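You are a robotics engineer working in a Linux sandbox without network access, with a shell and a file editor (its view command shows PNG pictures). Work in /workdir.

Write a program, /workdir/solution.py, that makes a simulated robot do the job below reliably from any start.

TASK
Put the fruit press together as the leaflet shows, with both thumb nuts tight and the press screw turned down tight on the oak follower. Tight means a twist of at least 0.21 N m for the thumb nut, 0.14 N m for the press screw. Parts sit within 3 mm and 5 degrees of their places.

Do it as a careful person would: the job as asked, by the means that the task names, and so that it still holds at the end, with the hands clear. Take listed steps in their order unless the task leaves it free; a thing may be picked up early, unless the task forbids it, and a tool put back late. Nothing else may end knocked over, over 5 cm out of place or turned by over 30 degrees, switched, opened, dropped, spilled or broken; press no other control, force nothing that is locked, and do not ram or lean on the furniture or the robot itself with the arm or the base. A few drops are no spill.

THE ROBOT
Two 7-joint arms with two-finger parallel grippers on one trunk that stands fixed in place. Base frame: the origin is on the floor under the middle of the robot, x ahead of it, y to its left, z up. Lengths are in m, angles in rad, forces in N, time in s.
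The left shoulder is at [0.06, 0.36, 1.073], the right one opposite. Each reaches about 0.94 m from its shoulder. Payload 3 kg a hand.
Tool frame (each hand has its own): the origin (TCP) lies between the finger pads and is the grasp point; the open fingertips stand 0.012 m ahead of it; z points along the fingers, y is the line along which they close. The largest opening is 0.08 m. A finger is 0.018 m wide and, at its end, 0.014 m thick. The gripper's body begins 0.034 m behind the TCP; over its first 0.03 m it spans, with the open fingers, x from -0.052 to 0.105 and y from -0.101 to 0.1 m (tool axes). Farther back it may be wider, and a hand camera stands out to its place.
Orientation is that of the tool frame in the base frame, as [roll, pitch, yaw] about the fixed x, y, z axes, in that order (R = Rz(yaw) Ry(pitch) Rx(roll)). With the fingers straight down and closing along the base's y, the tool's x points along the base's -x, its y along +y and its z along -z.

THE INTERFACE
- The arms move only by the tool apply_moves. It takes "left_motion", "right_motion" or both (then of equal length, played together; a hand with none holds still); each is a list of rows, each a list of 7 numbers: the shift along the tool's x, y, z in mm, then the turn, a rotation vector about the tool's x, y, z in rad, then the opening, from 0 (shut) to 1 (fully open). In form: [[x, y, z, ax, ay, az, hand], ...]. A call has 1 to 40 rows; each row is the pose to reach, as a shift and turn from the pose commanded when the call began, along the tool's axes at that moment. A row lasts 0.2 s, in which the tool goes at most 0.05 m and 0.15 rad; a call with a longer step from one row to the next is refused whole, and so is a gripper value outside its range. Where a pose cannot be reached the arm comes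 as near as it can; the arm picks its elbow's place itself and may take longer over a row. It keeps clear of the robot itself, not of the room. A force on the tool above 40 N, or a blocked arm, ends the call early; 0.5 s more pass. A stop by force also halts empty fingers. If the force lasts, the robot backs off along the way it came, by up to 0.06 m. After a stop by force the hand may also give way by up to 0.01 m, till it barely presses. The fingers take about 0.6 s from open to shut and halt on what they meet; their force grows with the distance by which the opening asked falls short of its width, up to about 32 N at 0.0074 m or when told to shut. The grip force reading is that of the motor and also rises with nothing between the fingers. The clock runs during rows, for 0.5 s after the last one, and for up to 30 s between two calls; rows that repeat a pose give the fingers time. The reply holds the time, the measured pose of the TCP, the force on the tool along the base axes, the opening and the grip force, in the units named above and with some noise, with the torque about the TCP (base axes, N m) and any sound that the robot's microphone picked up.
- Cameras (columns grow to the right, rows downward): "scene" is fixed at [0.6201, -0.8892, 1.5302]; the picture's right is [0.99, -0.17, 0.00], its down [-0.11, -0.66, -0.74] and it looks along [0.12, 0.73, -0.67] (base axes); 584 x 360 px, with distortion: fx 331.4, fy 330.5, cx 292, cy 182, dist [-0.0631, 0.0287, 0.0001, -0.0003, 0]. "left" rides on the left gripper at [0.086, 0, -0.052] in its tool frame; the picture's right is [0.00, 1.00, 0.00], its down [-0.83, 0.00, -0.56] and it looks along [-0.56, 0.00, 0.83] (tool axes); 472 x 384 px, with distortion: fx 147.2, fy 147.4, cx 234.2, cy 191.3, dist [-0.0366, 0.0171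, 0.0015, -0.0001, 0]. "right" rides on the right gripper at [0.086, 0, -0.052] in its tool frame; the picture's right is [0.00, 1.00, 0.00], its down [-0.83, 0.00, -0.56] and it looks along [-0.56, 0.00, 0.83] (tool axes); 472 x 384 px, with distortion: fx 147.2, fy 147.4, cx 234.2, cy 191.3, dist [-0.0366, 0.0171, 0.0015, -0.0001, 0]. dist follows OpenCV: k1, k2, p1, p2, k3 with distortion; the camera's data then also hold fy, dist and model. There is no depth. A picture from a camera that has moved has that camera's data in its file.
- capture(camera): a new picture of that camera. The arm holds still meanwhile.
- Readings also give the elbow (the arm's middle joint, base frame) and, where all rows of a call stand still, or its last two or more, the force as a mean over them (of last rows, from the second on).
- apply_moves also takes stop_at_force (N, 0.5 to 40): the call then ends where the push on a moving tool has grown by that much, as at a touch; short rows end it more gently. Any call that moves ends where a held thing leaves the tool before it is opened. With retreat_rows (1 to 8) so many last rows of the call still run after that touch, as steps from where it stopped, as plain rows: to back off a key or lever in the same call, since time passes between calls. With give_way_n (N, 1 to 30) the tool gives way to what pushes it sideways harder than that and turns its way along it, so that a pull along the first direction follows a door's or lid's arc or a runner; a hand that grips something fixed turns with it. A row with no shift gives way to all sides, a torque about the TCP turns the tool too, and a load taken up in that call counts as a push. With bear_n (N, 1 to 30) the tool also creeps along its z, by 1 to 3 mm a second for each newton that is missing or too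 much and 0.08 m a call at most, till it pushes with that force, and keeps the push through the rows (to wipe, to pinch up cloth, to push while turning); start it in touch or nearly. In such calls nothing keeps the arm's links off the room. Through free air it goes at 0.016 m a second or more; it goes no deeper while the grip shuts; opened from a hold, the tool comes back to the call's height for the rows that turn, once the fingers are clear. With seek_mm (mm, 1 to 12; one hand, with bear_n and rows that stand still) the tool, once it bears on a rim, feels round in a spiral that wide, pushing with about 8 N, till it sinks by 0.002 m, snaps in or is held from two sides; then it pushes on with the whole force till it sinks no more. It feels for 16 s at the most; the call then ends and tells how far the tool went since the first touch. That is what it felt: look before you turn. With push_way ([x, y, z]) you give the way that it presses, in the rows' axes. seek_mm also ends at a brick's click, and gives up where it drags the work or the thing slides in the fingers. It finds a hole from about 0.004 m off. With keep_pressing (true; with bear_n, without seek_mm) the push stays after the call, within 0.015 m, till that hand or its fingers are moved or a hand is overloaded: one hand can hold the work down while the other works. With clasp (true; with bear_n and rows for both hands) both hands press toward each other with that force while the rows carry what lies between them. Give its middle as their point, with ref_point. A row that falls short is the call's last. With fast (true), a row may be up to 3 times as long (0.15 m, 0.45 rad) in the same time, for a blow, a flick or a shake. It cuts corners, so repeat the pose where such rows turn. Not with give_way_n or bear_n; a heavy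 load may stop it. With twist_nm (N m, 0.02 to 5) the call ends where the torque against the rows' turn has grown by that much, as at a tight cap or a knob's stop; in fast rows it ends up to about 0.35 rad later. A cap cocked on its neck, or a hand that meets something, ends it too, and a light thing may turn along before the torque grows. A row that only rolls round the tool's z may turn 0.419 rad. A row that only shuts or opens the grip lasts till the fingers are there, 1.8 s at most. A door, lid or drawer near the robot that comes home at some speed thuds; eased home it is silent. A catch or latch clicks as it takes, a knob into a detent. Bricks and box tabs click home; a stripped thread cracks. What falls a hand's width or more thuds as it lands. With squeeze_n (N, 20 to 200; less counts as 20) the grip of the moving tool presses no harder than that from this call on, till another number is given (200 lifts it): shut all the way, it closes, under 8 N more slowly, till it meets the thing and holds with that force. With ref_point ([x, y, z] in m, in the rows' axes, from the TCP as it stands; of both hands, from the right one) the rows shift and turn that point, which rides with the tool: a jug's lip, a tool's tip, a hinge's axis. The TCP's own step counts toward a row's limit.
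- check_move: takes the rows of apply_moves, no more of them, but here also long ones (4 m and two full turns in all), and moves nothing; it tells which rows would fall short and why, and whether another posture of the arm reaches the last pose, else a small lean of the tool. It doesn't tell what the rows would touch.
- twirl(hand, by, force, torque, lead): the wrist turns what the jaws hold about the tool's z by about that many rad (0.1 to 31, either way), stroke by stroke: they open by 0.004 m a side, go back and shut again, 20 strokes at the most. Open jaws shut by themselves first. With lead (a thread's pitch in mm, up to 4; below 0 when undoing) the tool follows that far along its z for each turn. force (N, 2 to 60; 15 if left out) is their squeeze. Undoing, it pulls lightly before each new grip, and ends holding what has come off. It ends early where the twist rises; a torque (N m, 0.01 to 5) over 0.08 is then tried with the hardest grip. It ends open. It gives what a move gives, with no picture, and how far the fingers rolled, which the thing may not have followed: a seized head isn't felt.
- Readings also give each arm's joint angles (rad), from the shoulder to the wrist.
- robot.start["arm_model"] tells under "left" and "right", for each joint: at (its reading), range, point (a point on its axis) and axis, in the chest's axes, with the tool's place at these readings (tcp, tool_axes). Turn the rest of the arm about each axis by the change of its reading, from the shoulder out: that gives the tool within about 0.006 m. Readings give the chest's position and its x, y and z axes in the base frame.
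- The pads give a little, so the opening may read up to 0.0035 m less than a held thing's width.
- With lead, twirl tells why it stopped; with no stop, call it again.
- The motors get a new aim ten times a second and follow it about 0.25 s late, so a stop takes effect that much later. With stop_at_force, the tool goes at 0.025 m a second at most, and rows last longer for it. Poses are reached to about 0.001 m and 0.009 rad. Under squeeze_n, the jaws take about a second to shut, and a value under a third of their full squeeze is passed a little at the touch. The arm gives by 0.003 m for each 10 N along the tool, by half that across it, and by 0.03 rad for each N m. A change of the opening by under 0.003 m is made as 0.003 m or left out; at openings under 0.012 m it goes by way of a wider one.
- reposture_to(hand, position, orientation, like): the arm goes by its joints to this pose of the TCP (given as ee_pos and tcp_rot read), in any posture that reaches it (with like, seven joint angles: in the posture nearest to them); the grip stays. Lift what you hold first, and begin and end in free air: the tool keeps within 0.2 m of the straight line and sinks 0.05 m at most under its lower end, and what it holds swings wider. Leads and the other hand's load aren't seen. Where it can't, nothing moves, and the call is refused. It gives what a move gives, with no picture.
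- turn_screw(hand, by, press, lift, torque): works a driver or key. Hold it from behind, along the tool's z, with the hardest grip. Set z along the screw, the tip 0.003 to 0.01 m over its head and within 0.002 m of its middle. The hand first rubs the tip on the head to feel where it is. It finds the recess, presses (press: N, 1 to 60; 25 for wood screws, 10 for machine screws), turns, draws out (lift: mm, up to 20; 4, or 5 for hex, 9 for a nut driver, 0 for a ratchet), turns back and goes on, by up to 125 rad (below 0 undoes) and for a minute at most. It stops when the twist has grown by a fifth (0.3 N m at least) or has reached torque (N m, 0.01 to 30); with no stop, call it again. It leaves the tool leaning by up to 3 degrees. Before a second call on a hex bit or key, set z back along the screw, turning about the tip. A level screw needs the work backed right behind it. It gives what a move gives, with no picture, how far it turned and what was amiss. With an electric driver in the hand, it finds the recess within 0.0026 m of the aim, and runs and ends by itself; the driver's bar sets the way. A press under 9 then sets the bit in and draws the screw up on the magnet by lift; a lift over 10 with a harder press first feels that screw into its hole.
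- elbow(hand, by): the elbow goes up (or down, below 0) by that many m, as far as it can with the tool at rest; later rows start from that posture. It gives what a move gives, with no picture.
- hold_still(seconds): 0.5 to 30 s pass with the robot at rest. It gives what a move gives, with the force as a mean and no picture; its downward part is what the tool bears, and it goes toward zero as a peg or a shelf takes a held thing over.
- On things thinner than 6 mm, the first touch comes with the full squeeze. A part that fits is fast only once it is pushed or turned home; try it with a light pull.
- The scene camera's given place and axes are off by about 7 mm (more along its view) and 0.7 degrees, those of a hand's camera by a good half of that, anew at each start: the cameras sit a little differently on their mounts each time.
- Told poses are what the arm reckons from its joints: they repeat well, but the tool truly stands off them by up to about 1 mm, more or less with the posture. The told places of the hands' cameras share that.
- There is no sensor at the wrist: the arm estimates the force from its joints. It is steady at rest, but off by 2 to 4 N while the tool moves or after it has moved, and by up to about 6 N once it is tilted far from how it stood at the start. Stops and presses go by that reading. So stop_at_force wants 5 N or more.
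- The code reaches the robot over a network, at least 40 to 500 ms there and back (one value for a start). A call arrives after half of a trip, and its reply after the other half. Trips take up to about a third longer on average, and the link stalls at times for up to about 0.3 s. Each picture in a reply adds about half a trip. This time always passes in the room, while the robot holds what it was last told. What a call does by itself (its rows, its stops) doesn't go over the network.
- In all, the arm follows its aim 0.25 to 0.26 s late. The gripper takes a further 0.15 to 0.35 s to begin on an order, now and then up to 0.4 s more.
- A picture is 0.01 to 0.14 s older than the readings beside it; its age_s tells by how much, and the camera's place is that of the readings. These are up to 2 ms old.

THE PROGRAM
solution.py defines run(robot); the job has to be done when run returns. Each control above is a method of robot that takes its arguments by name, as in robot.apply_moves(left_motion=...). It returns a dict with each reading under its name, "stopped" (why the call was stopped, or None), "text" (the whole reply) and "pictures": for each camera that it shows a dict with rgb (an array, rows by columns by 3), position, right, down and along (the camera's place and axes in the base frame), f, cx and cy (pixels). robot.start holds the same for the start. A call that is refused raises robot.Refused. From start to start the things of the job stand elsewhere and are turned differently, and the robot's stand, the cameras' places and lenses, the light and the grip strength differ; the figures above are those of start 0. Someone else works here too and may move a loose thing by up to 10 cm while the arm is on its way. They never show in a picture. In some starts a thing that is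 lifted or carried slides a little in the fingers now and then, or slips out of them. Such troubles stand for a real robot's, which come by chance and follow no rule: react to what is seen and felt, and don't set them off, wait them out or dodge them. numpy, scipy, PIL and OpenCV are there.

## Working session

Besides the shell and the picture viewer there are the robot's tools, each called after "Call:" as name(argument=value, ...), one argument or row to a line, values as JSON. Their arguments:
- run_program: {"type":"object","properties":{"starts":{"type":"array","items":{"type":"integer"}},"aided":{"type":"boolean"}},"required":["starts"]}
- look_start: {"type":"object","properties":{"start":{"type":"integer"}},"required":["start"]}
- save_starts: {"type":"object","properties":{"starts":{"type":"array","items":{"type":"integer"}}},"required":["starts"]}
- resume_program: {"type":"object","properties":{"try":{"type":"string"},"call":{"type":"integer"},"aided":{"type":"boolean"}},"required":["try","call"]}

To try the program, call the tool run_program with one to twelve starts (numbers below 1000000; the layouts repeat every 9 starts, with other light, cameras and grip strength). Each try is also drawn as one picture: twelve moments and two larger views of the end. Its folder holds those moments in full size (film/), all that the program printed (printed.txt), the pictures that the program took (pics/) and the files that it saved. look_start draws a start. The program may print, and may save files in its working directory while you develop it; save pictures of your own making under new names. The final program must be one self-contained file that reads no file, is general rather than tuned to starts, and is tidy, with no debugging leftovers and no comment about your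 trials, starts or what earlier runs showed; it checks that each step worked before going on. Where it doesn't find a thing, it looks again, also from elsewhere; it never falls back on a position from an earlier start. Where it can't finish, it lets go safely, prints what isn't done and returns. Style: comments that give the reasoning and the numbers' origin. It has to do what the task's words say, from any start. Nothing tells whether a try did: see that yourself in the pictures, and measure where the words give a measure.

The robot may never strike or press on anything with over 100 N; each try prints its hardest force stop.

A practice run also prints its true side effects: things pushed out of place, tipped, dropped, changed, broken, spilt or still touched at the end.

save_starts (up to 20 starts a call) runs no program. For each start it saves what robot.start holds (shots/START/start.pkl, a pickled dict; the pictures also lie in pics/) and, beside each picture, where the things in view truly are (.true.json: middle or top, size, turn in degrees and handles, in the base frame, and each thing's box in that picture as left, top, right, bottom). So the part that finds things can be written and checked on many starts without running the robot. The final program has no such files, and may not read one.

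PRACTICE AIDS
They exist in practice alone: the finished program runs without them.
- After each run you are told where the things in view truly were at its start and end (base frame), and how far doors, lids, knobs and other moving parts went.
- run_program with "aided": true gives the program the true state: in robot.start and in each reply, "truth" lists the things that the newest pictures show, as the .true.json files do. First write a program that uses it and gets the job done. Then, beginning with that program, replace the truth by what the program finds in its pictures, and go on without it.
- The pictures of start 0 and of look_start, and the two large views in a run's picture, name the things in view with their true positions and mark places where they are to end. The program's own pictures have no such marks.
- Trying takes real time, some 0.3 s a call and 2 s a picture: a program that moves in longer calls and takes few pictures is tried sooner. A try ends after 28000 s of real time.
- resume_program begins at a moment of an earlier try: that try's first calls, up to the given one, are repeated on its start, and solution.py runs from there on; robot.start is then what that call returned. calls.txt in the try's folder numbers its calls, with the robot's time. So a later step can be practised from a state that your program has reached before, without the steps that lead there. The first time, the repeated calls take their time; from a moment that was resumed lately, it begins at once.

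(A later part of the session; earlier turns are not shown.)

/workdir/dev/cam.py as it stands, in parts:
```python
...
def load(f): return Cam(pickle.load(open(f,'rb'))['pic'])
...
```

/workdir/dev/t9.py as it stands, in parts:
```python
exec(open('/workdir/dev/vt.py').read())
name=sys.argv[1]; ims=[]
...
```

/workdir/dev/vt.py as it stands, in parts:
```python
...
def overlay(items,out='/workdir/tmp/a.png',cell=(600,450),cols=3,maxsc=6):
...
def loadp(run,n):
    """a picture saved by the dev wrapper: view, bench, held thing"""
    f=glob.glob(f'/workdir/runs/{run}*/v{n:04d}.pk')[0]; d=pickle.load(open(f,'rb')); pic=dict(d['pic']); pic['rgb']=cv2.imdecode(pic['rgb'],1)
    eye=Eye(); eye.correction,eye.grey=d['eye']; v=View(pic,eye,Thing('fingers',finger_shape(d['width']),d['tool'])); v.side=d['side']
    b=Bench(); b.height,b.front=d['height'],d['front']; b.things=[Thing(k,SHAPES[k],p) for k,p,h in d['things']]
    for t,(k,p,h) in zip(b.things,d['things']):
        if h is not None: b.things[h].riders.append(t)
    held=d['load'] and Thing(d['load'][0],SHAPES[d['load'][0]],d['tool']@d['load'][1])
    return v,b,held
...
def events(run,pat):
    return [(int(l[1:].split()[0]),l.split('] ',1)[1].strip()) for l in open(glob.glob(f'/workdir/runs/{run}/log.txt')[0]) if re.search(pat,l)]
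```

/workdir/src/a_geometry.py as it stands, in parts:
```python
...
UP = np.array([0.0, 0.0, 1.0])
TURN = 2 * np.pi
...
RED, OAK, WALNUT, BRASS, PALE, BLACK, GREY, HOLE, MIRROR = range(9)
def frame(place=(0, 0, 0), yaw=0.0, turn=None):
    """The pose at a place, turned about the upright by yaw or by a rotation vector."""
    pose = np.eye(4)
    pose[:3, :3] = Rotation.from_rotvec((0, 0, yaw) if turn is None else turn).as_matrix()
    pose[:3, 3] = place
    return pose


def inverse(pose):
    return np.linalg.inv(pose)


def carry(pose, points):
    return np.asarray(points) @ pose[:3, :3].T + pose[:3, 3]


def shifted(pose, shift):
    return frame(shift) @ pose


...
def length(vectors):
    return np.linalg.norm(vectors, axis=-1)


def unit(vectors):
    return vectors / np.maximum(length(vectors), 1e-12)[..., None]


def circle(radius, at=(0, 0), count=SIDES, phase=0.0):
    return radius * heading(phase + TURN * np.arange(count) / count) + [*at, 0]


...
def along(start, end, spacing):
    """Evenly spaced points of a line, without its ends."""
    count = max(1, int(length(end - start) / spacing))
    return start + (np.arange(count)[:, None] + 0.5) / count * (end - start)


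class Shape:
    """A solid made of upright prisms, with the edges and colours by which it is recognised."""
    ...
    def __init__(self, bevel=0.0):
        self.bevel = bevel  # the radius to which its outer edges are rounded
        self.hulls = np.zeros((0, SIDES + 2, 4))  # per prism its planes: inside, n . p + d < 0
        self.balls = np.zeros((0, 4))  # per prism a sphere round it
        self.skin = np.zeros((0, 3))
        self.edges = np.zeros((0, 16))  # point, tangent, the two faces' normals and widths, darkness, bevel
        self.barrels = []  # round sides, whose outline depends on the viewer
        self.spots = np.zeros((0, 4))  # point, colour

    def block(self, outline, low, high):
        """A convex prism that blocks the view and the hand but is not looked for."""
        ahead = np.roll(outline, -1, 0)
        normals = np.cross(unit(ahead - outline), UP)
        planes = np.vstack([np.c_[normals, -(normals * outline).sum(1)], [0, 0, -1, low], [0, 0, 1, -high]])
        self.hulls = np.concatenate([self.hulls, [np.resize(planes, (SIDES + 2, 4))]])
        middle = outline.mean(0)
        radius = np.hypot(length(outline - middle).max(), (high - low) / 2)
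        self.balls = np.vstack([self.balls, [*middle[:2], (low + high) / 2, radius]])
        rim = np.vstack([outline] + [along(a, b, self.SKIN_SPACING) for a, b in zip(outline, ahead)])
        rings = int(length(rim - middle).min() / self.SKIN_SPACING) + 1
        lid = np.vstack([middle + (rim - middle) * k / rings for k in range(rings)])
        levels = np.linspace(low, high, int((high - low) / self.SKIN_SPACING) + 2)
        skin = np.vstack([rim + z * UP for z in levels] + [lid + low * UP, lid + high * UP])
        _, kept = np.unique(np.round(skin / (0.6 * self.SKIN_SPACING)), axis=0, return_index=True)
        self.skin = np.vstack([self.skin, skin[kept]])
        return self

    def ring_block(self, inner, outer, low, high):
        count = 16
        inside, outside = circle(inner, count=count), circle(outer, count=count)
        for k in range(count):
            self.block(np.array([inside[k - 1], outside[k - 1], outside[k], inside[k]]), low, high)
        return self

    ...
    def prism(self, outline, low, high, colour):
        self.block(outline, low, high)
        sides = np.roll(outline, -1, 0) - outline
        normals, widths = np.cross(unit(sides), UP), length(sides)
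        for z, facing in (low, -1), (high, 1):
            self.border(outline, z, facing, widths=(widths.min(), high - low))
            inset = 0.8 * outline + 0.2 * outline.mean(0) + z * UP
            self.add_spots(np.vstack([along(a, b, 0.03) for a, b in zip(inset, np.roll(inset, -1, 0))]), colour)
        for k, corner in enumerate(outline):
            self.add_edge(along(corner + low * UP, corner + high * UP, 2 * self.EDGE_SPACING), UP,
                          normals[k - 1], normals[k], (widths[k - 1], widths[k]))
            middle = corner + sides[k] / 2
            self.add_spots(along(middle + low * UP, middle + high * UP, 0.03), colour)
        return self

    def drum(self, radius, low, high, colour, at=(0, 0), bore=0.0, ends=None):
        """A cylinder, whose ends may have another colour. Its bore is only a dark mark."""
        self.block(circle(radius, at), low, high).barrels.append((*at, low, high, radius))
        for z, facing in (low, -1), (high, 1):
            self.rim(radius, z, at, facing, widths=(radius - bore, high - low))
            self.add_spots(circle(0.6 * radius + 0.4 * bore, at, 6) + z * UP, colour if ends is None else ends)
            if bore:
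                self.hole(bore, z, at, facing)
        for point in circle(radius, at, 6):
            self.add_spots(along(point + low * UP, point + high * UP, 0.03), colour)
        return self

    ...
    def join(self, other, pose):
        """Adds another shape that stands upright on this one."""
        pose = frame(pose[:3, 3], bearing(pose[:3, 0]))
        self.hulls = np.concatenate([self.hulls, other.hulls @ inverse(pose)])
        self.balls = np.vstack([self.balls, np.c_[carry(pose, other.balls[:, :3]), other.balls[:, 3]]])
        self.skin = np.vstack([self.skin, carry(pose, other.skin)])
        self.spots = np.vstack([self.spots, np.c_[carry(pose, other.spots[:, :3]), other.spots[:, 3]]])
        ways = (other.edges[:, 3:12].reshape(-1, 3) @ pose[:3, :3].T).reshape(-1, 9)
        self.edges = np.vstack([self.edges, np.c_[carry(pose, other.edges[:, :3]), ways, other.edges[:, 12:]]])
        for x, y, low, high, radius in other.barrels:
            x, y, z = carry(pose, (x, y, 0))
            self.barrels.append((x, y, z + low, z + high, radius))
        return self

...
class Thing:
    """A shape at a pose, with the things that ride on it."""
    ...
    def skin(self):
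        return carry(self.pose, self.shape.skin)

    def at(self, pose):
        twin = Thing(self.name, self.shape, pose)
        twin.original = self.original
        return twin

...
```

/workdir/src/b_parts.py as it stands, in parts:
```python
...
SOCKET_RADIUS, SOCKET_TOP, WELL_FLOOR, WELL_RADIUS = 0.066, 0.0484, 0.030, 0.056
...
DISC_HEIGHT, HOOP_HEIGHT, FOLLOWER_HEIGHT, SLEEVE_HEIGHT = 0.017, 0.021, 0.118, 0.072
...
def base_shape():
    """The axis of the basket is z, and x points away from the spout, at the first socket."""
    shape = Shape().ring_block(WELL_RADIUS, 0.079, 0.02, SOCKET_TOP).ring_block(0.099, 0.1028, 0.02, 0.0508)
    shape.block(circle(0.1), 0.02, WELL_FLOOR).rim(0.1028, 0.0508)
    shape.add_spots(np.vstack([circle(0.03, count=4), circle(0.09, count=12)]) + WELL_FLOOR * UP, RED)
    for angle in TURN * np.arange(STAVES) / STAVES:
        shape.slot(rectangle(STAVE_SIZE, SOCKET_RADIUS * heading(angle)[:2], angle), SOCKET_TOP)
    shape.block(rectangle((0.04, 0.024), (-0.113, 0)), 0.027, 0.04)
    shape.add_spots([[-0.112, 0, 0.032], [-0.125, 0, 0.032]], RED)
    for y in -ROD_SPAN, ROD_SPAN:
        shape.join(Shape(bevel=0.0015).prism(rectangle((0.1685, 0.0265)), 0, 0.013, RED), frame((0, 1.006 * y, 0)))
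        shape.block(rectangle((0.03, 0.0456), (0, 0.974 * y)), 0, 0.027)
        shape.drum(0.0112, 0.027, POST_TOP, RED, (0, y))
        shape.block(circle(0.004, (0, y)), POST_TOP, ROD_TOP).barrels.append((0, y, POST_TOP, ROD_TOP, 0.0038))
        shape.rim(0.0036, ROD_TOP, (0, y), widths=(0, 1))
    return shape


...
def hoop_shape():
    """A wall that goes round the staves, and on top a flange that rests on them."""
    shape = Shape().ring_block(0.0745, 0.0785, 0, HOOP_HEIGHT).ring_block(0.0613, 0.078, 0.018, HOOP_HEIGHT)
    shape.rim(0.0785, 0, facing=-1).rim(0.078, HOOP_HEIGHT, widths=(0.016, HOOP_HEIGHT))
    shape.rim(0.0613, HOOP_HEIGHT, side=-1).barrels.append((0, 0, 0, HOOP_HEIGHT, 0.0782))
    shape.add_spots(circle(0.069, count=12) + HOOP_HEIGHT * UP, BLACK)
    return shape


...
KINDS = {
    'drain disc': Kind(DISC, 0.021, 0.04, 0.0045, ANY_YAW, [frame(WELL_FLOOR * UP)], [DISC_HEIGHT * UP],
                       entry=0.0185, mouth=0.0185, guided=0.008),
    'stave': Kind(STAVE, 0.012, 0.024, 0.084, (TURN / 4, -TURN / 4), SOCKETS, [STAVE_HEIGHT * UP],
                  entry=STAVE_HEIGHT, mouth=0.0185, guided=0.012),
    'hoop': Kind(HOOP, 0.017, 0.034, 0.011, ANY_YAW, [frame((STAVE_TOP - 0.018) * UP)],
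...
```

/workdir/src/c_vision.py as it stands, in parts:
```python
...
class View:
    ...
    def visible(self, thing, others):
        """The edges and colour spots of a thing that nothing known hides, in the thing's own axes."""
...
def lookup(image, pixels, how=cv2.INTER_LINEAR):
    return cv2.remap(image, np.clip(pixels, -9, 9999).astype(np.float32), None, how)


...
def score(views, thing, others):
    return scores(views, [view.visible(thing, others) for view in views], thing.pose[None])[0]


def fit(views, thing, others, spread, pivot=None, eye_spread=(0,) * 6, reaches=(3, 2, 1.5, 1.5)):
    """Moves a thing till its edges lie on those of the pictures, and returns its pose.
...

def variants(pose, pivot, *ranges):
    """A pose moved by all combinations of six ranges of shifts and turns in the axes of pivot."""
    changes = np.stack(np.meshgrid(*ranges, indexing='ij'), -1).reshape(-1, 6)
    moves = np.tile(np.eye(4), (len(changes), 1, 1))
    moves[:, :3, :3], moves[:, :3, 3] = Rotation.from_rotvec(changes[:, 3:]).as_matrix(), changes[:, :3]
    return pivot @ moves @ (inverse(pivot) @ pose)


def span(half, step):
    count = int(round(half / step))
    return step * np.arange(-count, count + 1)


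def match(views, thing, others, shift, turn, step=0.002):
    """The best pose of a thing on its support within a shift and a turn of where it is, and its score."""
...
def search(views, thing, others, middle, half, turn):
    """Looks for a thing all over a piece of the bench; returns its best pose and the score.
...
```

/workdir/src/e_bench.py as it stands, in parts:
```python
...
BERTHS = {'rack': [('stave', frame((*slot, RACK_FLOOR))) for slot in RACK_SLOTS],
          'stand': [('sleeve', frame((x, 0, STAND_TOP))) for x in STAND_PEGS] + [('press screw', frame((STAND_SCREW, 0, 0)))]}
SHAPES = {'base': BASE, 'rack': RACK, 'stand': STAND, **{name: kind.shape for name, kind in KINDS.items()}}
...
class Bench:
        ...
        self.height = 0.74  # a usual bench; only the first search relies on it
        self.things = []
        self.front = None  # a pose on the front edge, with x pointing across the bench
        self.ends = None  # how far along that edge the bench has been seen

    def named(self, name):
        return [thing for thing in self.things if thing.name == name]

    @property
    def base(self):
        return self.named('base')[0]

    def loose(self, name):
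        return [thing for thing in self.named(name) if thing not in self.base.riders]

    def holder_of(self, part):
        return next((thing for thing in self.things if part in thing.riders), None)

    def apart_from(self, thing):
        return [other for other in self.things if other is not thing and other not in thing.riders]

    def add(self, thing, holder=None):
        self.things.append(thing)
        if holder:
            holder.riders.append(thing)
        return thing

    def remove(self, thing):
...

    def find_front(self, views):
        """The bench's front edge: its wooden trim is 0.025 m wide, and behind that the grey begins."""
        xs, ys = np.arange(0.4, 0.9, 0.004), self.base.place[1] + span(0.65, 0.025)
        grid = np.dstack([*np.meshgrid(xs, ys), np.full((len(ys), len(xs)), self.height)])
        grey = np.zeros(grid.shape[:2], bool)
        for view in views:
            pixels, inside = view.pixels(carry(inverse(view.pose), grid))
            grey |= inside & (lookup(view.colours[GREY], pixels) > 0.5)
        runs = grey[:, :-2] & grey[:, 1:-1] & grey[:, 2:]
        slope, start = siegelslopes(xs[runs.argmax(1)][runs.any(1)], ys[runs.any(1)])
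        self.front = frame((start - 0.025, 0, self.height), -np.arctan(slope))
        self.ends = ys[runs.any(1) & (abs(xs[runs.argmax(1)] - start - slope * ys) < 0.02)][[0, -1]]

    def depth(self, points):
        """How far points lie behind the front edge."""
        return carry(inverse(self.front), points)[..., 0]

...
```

View /workdir/tmp/b.png

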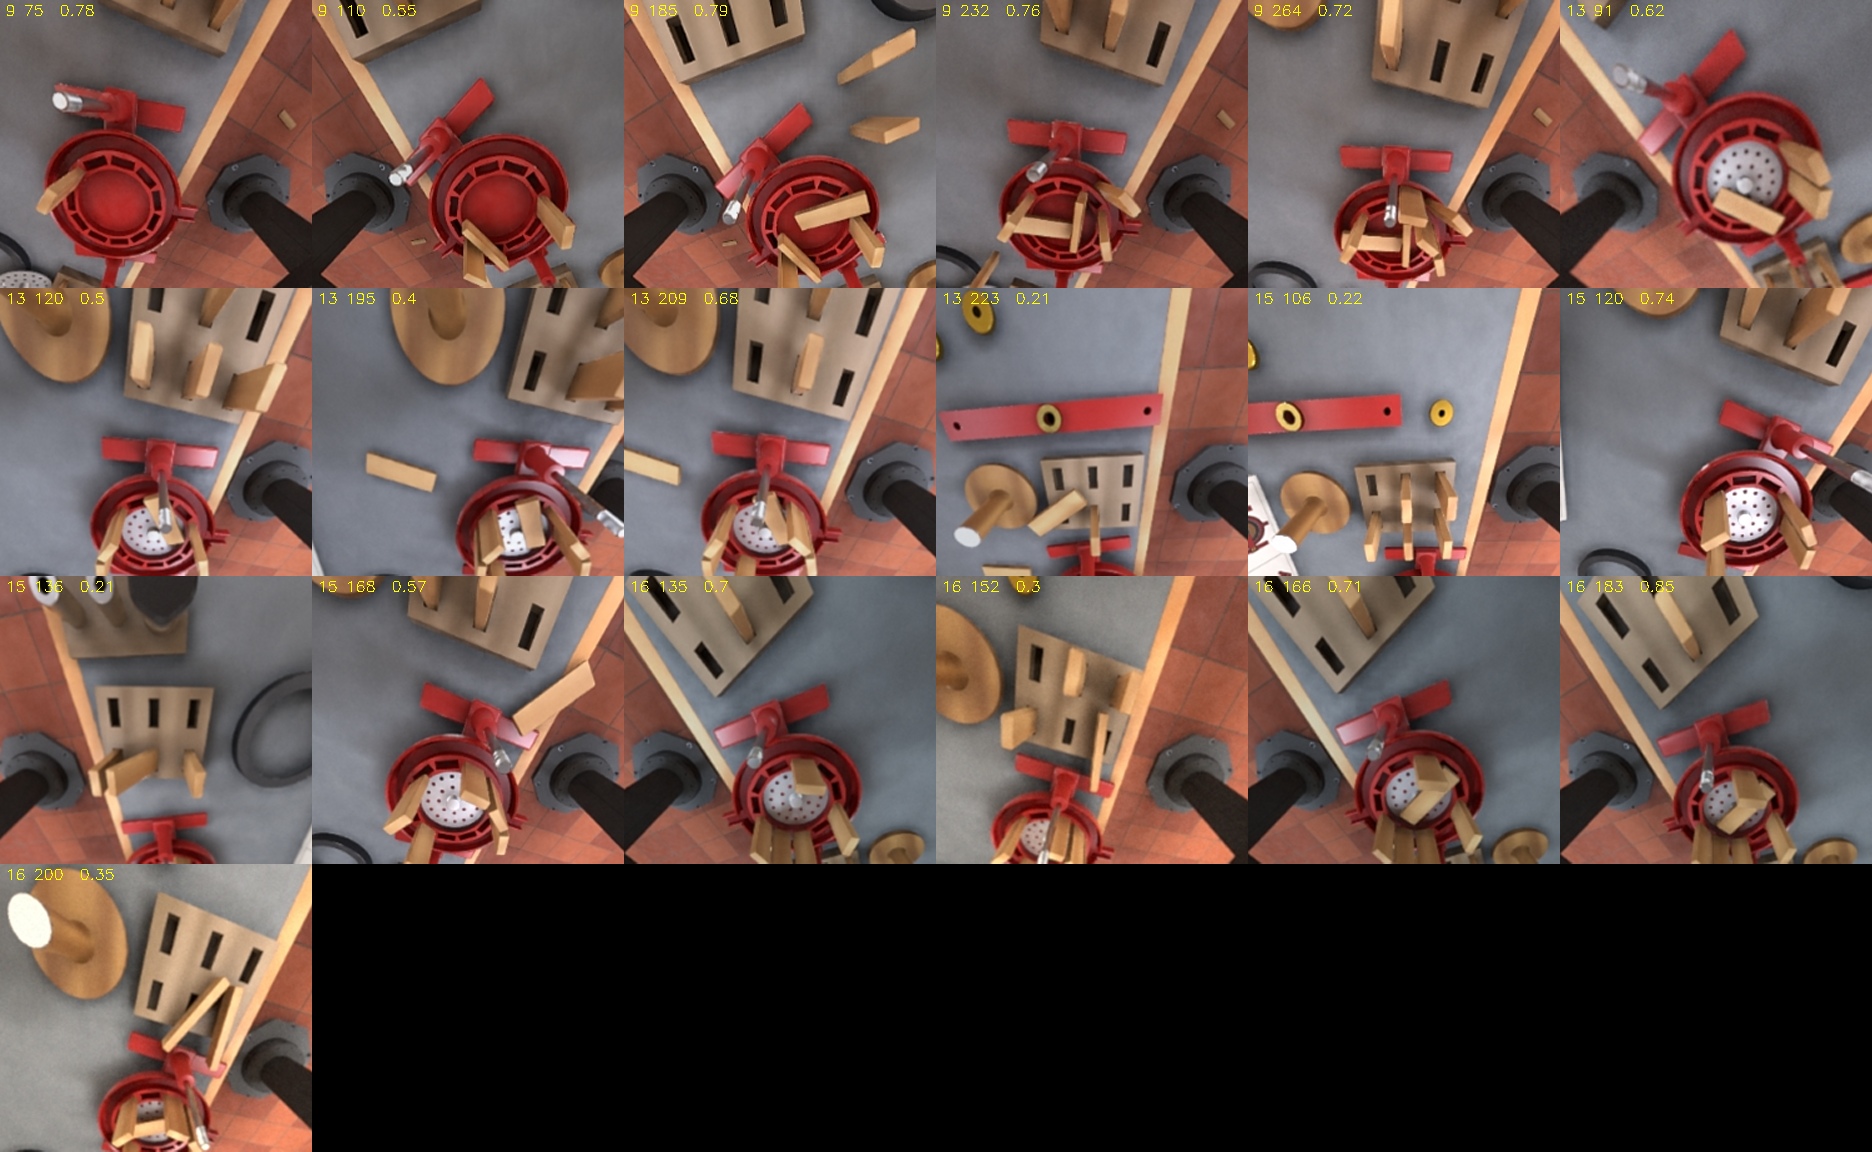

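View /workdir/tmp/a.png

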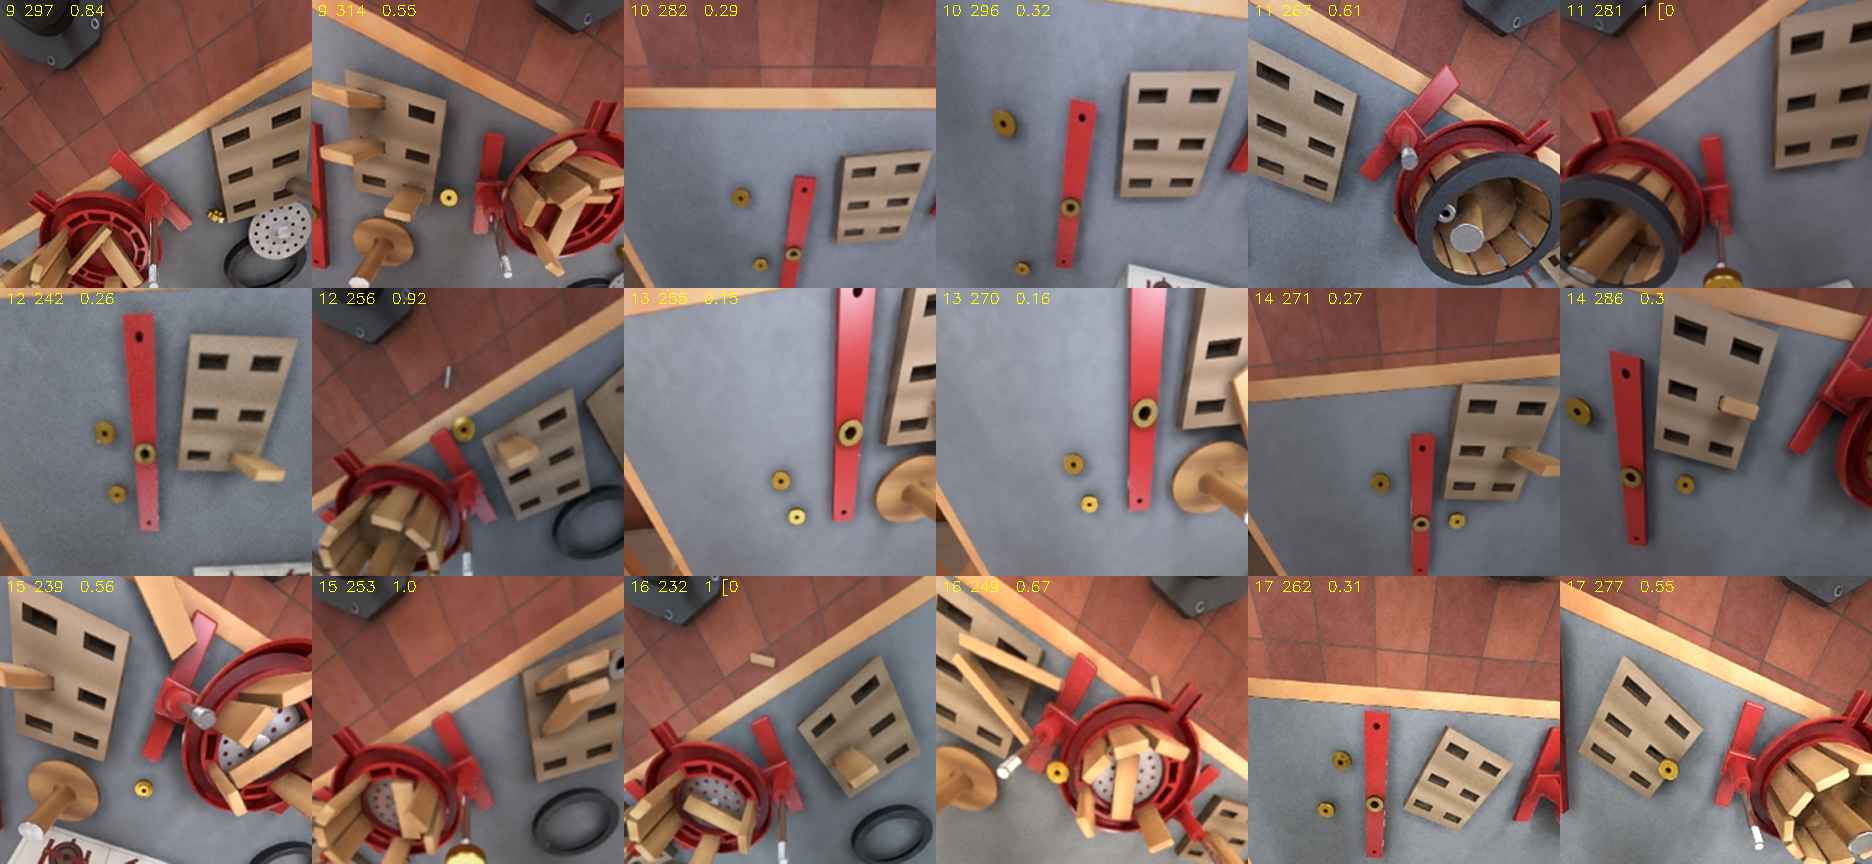

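```bash
cd /workdir && cp -r src /workdir/tmp/src_before_hunt && python3 - <<'E'
import sys; sys.path.insert(0,'dev'); from ed import sub
sub('a_geometry.py',
"        self.skin = np.zeros((0, 3))\n","        self.skin = np.zeros((0, 3))  # points all over its surface\n        self.coat = np.zeros((0, 4))  # their normals and colours\n",
'''    def block(self, outline, low, high):
        """A convex prism that blocks the view and the hand but is not looked for."""''',
'''    def block(self, outline, low, high, colour=MIRROR):
        """A convex prism that blocks the view and the hand, but whose edges are not looked for."""''',
"""        rim = np.vstack([outline] + [along(a, b, self.SKIN_SPACING) for a, b in zip(outline, ahead)])
""","""        sides = [np.vstack([a, along(a, b, self.SKIN_SPACING)]) for a, b in zip(outline, ahead)]
        rim, outward = np.vstack(sides), np.repeat(normals, [len(side) for side in sides], 0)
""",
"""        self.skin = np.vstack([self.skin, skin[kept]])
""","""        facing = np.vstack([outward] * len(levels) + [0 * lid - UP, 0 * lid + UP])
        self.skin = np.vstack([self.skin, skin[kept]])
        self.coat = np.vstack([self.coat, np.c_[facing[kept], np.full(len(kept), colour)]])
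""",
"def ring_block(self, inner, outer, low, high):","def ring_block(self, inner, outer, low, high, colour):",
"inside[k]]), low, high)","inside[k]]), low, high, colour)",
"        self.block(outline, low, high)\n","        self.block(outline, low, high, colour)\n",
"self.block(circle(radius, at), low, high).barrels","self.block(circle(radius, at), low, high, colour).barrels",
"        self.spots = np.vstack([self.spots, np.c_[carry(pose, other.spots","        self.coat = np.vstack([self.coat, np.c_[other.coat[:, :3] @ pose[:3, :3].T, other.coat[:, 3]]])\n        self.spots = np.vstack([self.spots, np.c_[carry(pose, other.spots",
"""    def at(self, pose):""","""    @property
    def middle(self):
        return carry(self.pose, (self.shape.skin.min(0) + self.shape.skin.max(0)) / 2)

    @property
    def tilt(self):
        return np.arccos(np.clip(self.pose[2, 2], -1, 1))

    def overturned(self):
        return self.at(self.pose @ frame(self.shape.skin[:, 2].max() * UP, turn=(TURN / 2, 0, 0)))

    def at(self, pose):""")
open('src/a_geometry.py','a').write('''

class Relief:
    """How high some things reach over each spot of a floor, with a margin round them."""

    CELL, CORNER, CELLS = 0.004, np.array([0.2, -1.2]), np.array([300, 600])

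    def __init__(self, floor, things, margin=0.0):
        tops = np.full(self.CELLS, floor, np.float32)
        for thing in things:
            np.maximum.at(tops, self.cells(thing.skin), thing.skin[:, 2])
        brush = cv2.getStructuringElement(cv2.MORPH_ELLIPSE, (2 * round(margin / self.CELL) + 1,) * 2)
        self.tops = cv2.dilate(cv2.morphologyEx(tops, cv2.MORPH_CLOSE, np.ones((5, 5))), brush)

    def cells(self, points):
        cells = np.clip(((points[..., :2] - self.CORNER) / self.CELL).astype(int), 0, self.CELLS - 1)
        return cells[..., 0], cells[..., 1]

    def clearance(self, points):
        """How far a set of points, or each of several sets, could sink before it touches."""
        return (points[..., 2] - self.tops[self.cells(points)]).min(-1)
''')
sub('b_parts.py',
"SOCKET_TOP).ring_block(0.099, 0.1028, 0.02, 0.0508)","SOCKET_TOP, RED).ring_block(0.099, 0.1028, 0.02, 0.0508, RED)",
"0.02, WELL_FLOOR).rim","0.02, WELL_FLOOR, RED).rim",
"0.027, 0.04)","0.027, 0.04, RED)",
"0.974 * y)), 0, 0.027)","0.974 * y)), 0, 0.027, RED)",
"    shape = Shape().ring_block(0.0745, 0.0785, 0, HOOP_HEIGHT).ring_block(0.0613, 0.078, 0.018, HOOP_HEIGHT)\n",
"    shape = Shape().ring_block(0.0745, 0.0785, 0, 0.018, BLACK).ring_block(0.0613, 0.078, 0.018, HOOP_HEIGHT, BLACK)\n")
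open('src/c_vision.py','a').write('''

class Clues:
    """Where a picture shows a shape's colours although nothing known explains them."""

    def __init__(self, view, shape, others, on_bench):
        self.view = view
        chosen = np.random.default_rng(0).permutation(len(shape.skin))[:80]
        self.points, self.coat = shape.skin[chosen].astype(np.float32), shape.coat[chosen].astype(np.float32)
        # The known things are painted from the back to the front, with their depth and colour.
        points = carry(inverse(view.pose), np.vstack([other.skin for other in others]))
        colours = np.concatenate([other.shape.coat[:, 3] for other in others])
        pixels, inside = view.pixels(points)
        known = np.full((*view.image.shape[:2], 2), -1, np.float32)
        for k in sorted(np.flatnonzero(inside), key=lambda k: -points[k, 2]):
            radius = 0.6 * Shape.SKIN_SPACING * view.focal[0] / points[k, 2]
            cv2.circle(known, np.round(pixels[k]).astype(int), round(radius), (points[k, 2], colours[k]), -1)
        self.depth = np.where(known[..., 0] < 0, np.inf, known[..., 0]).astype(np.float32)
        beyond = (known[..., 0] < 0) & ~on_bench
        self.maps = {}
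        for colour in set(self.coat[:, 3].astype(int)):
            # Steel that faces up mirrors the pale ceiling, but only in a streak.
            surprise = view.colours[PALE] - 0.25 if colour == MIRROR else view.colours[colour] - 0.4
            self.maps[colour] = np.where(beyond | (known[..., 1] == colour), np.minimum(surprise, 0.03), surprise)

    def likeness(self, poses):
        """For many poses of the shape: the sum of the clues over what would show of it."""
        into = (inverse(self.view.pose) @ poses).astype(np.float32)
        turn = into[:, :3, :3].transpose(0, 2, 1)
        points = self.points @ turn + into[:, None, :3, 3]
        pixels, inside = self.view.pixels(points)
        shown = np.maximum(0, -np.einsum('npk,npk->np', self.coat[:, :3] @ turn, unit(points)))
        shown *= inside & (points[..., 2] < lookup(self.depth, pixels, cv2.INTER_NEAREST) + 0.012)
        shown *= np.where(self.coat[:, 3] == MIRROR, np.maximum(0, poses[:, 2, :3] @ self.coat[:, :3].T), 1)
        return sum((lookup(image, pixels) * shown) @ (self.coat[:, 3] == colour) for colour, image in self.maps.items())


def climb(thing, rate, shift, scales):
    """Shifts and turns a thing at random, by ever less, and keeps what rates best; returns it and its rating."""
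    dice, size = np.random.default_rng(0), np.ptp(thing.shape.skin, axis=0) / 2
    # About each axis it is turned so far that its surface moves as much as by the shift.
    spread = shift / np.r_[1, 1, 1, np.hypot(np.roll(size, 1), np.roll(size, 2))]
    for scale in scales:
        pivot = shifted(thing.pose, thing.middle - thing.place)
        poses = moved(thing.pose, pivot, dice.normal(size=(500, 6)) * spread * np.linspace(0, scale, 500)[:, None])
        marks = rate(poses)
        thing = thing.at(poses[marks.argmax()])
    return thing, marks.max()


def sharpen(views, thing, others):
    """Brings a thing that is right to a few mm onto the pictures' edges, in all six freedoms."""
    for shift in 0.005, 0.003:
        samples = [view.visible(thing, others) for view in views]
        thing, _ = climb(thing, partial(scores, views, samples), shift, (1, 0.7, 0.5))
    return thing.at(fit(views, thing, others, (0.002, 0.002, 0.002, 0.1, 0.1, 0.1), frame(thing.middle), reaches=(2, 1.5)))


def guess(clues, thing, relief, middle, half):
    """Likely poses of a thing that may stand, lie or lean anywhere near a place, the likeliest first."""
    dice, count, found = np.random.default_rng(0), 20000, []
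    centre = carry(inverse(thing.pose), thing.middle)

    def rate(poses):
        return np.concatenate([sum(clue.likeness(chunk) for clue in clues) for chunk in np.array_split(poses, len(poses) // 2000 + 1)])

    for tilts in np.zeros(count), dice.normal(TURN / 4, 0.3, count), np.arccos(dice.uniform(-1, 1, count)):
        poses = np.tile(np.eye(4), (count, 1, 1))
        poses[:, :3, :3] = Rotation.from_euler('ZYZ', np.insert(dice.uniform(0, TURN, (count, 2)), 1, tilts, 1)).as_matrix()
        places = middle + dice.uniform(-half, half, (count, 3))
        poses[:, :3, 3] = places - poses[:, :3, :3] @ centre
        poses[:, 2, 3] -= relief.clearance(clues[0].points @ poses[:, :3, :3].transpose(0, 2, 1) + poses[:, None, :3, 3])
        marks = rate(poses)
        for _ in range(6):
            best = marks.argmax()
            found.append(climb(thing.at(poses[best]), rate, 0.01, (1, 1, 0.7, 0.5, 0.3)))
            marks[length((places - places[best])[:, :2]) < half / 8] = -np.inf
    return [thing for thing, _ in sorted(found, key=lambda hit: -hit[1])]
''')
sub('c_vision.py','''def variants(pose, pivot, *ranges):
    """A pose moved by all combinations of six ranges of shifts and turns in the axes of pivot."""
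    changes = np.stack(np.meshgrid(*ranges, indexing='ij'), -1).reshape(-1, 6)
''','''def moved(pose, pivot, changes):
    """A pose after each of many changes: three shifts and three turns in the axes of pivot."""
''',
'''def span(half''','''def variants(pose, pivot, *ranges):
    return moved(pose, pivot, np.stack(np.meshgrid(*ranges, indexing='ij'), -1).reshape(-1, 6))


def span(half''')
sub('e_bench.py','''    def find_front(self''','''    def hunt(self, name, views, middle, half, hints):
        """Looks for a part that may have fallen in any way. The hints are poses worth trying."""
        part, relief = Thing(name, SHAPES[name], np.eye(4)), Relief(self.height, self.things)
        clues = [Clues(view, part.shape, self.things, self.top_in(view)) for view in views]
        hinted = sorted((part.at(pose) for pose in hints), key=lambda twin: -score(views, twin, self.things))

        def worth(twin):
            return score(views, twin, self.things) - 10 * max(0, relief.clearance(twin.skin) - 0.001)

        best = max((sharpen(views, twin, self.things) for twin in hinted[:2] + guess(clues, part, relief, middle, half)[:8]), key=worth)
        best = max(best, sharpen(views, best.overturned(), self.things), key=worth)
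        return best, worth(best)

    def top_in(self, view):
        """Which pixels of a picture look at the bench's grey top."""
        pixels = np.dstack(np.meshgrid(np.arange(view.size[0]), np.arange(view.size[1])))
        rays = np.insert((pixels - view.centre) / view.focal, 2, 1, 2) @ view.pose[:3, :3].T
        spots = view.pose[:3, 3] + rays * (self.height - view.pose[2, 3]) / np.minimum(rays[..., 2:], -1e-3)
        return (abs(self.depth(spots) - 0.2) < 0.17) & (self.ends[0] < spots[..., 1]) & (spots[..., 1] < self.ends[1])

    def find_front(self''')
sub('dev/vt.py',"b.height,b.front=d['height'],d['front'];","b.height,b.front=d['height'],d['front']; b.ends=pickle.load(open(sorted(glob.glob(os.path.dirname(f)+'/s*.pk'))[-1],'rb'))['ends'];")
E
cat > dev/t10.py <<'E'
exec(open('/workdir/dev/vt.py').read())
from multiprocessing import Pool
cv2.setNumThreads(1)
def cases(s):
    run=f'022_start{s}'; ev=events(run,'DROPPED|VIEWED')
    for (n,l),(m,_) in zip(ev[::2],ev[1::2]):
        name=re.match(r'DROPPED ([a-z ]+) ',l).group(1); at=np.array(l.split('[')[1][:-1].split(),float)
        yield run,n,name,at,[k for k,_ in events(run,'look') if n<k<=m]
def hints(b,name):
    return [h.pose@p for h in b.things for k,p in BERTHS.get(h.name,[]) if k==name]+list(b.base.pose@KINDS[name].seats)
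def one(s):
    out=[]; extra=[]
    for run,n,name,at,ns in cases(s):
        if not re.search(sys.argv[1],name): continue
        L=[loadp(run,k) for k in ns]; views=[l[0] for l in L]; b=L[0][1]
        for v in views: v.eye=views[0].eye
        b.things+=extra; t=time.time()
        H_=[p for p in hints(b,name) if all(length(p[:3,3]-o.place)>0.01 for o in b.named(name)) and length((p[:3,3]-at)[:2])<0.25]
        best,w=b.hunt(name,views,at,0.2,H_)
        if w>0.25: extra.append(best)
        out.append((s,n,name,best.pose,w,ns)); print(s,n,name,f'{w:.2f} tilt {np.degrees(best.tilt):.0f}',best.middle.round(3),f'{time.time()-t:.0f}s',flush=True)
    return out
if __name__=='__main__':
    R=sum(Pool(2).map(one,[int(x) for x in sys.argv[2:]] or range(9,18),1),[]); pickle.dump(R,open('tmp/hunt.pk','wb'))
    items=[]
    for s,n,name,pose,w,ns in R:
        t=Thing(name,SHAPES[name],pose); L=[loadp(f'022_start{s}',k) for k in ns]
        v,b,_=max(L,key=lambda l:len(l[0].visible(t,l[1].things)[0])); items.append((v,[t],b.things,f'{s} {n} {w:.2f} t{np.degrees(t.tilt):.0f}'))
    overlay(items,cell=(250,220),cols=7,maxsc=4)
E
export OMP_NUM_THREADS=1 OPENBLAS_NUM_THREADS=1; python3 dev/t10.py stave 9 13 15 16
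```

```text
multiprocessing.pool.RemoteTraceback: 
"""
Traceback (most recent call last):
  File "/workdir/dev/t10.py", line 19, in one
    best,w=b.hunt(name,views,at,0.2,H_)
           ~~~~~~^^^^^^^^^^^^^^^^^^^^^^
  File "all", line 1059, in hunt
  File "all", line 1074, in top_in
TypeError: 'NoneType' object is not subscriptable
"""

The above exception was the direct cause of the following exception:

Traceback (most recent call last):
  File "/workdir/dev/t10.py", line 24, in <module>
    R=sum(Pool(2).map(one,[int(x) for x in sys.argv[2:]] or range(9,18),1),[]); pickle.dump(R,open('tmp/hunt.pk','wb'))
          ~~~~~~~~~~~^^^^^^^^^^^^^^^^^^^^^^^^^^^^^^^^^^^^^^^^^^^^^^^^^^^^^
TypeError: 'NoneType' object is not subscriptable
```

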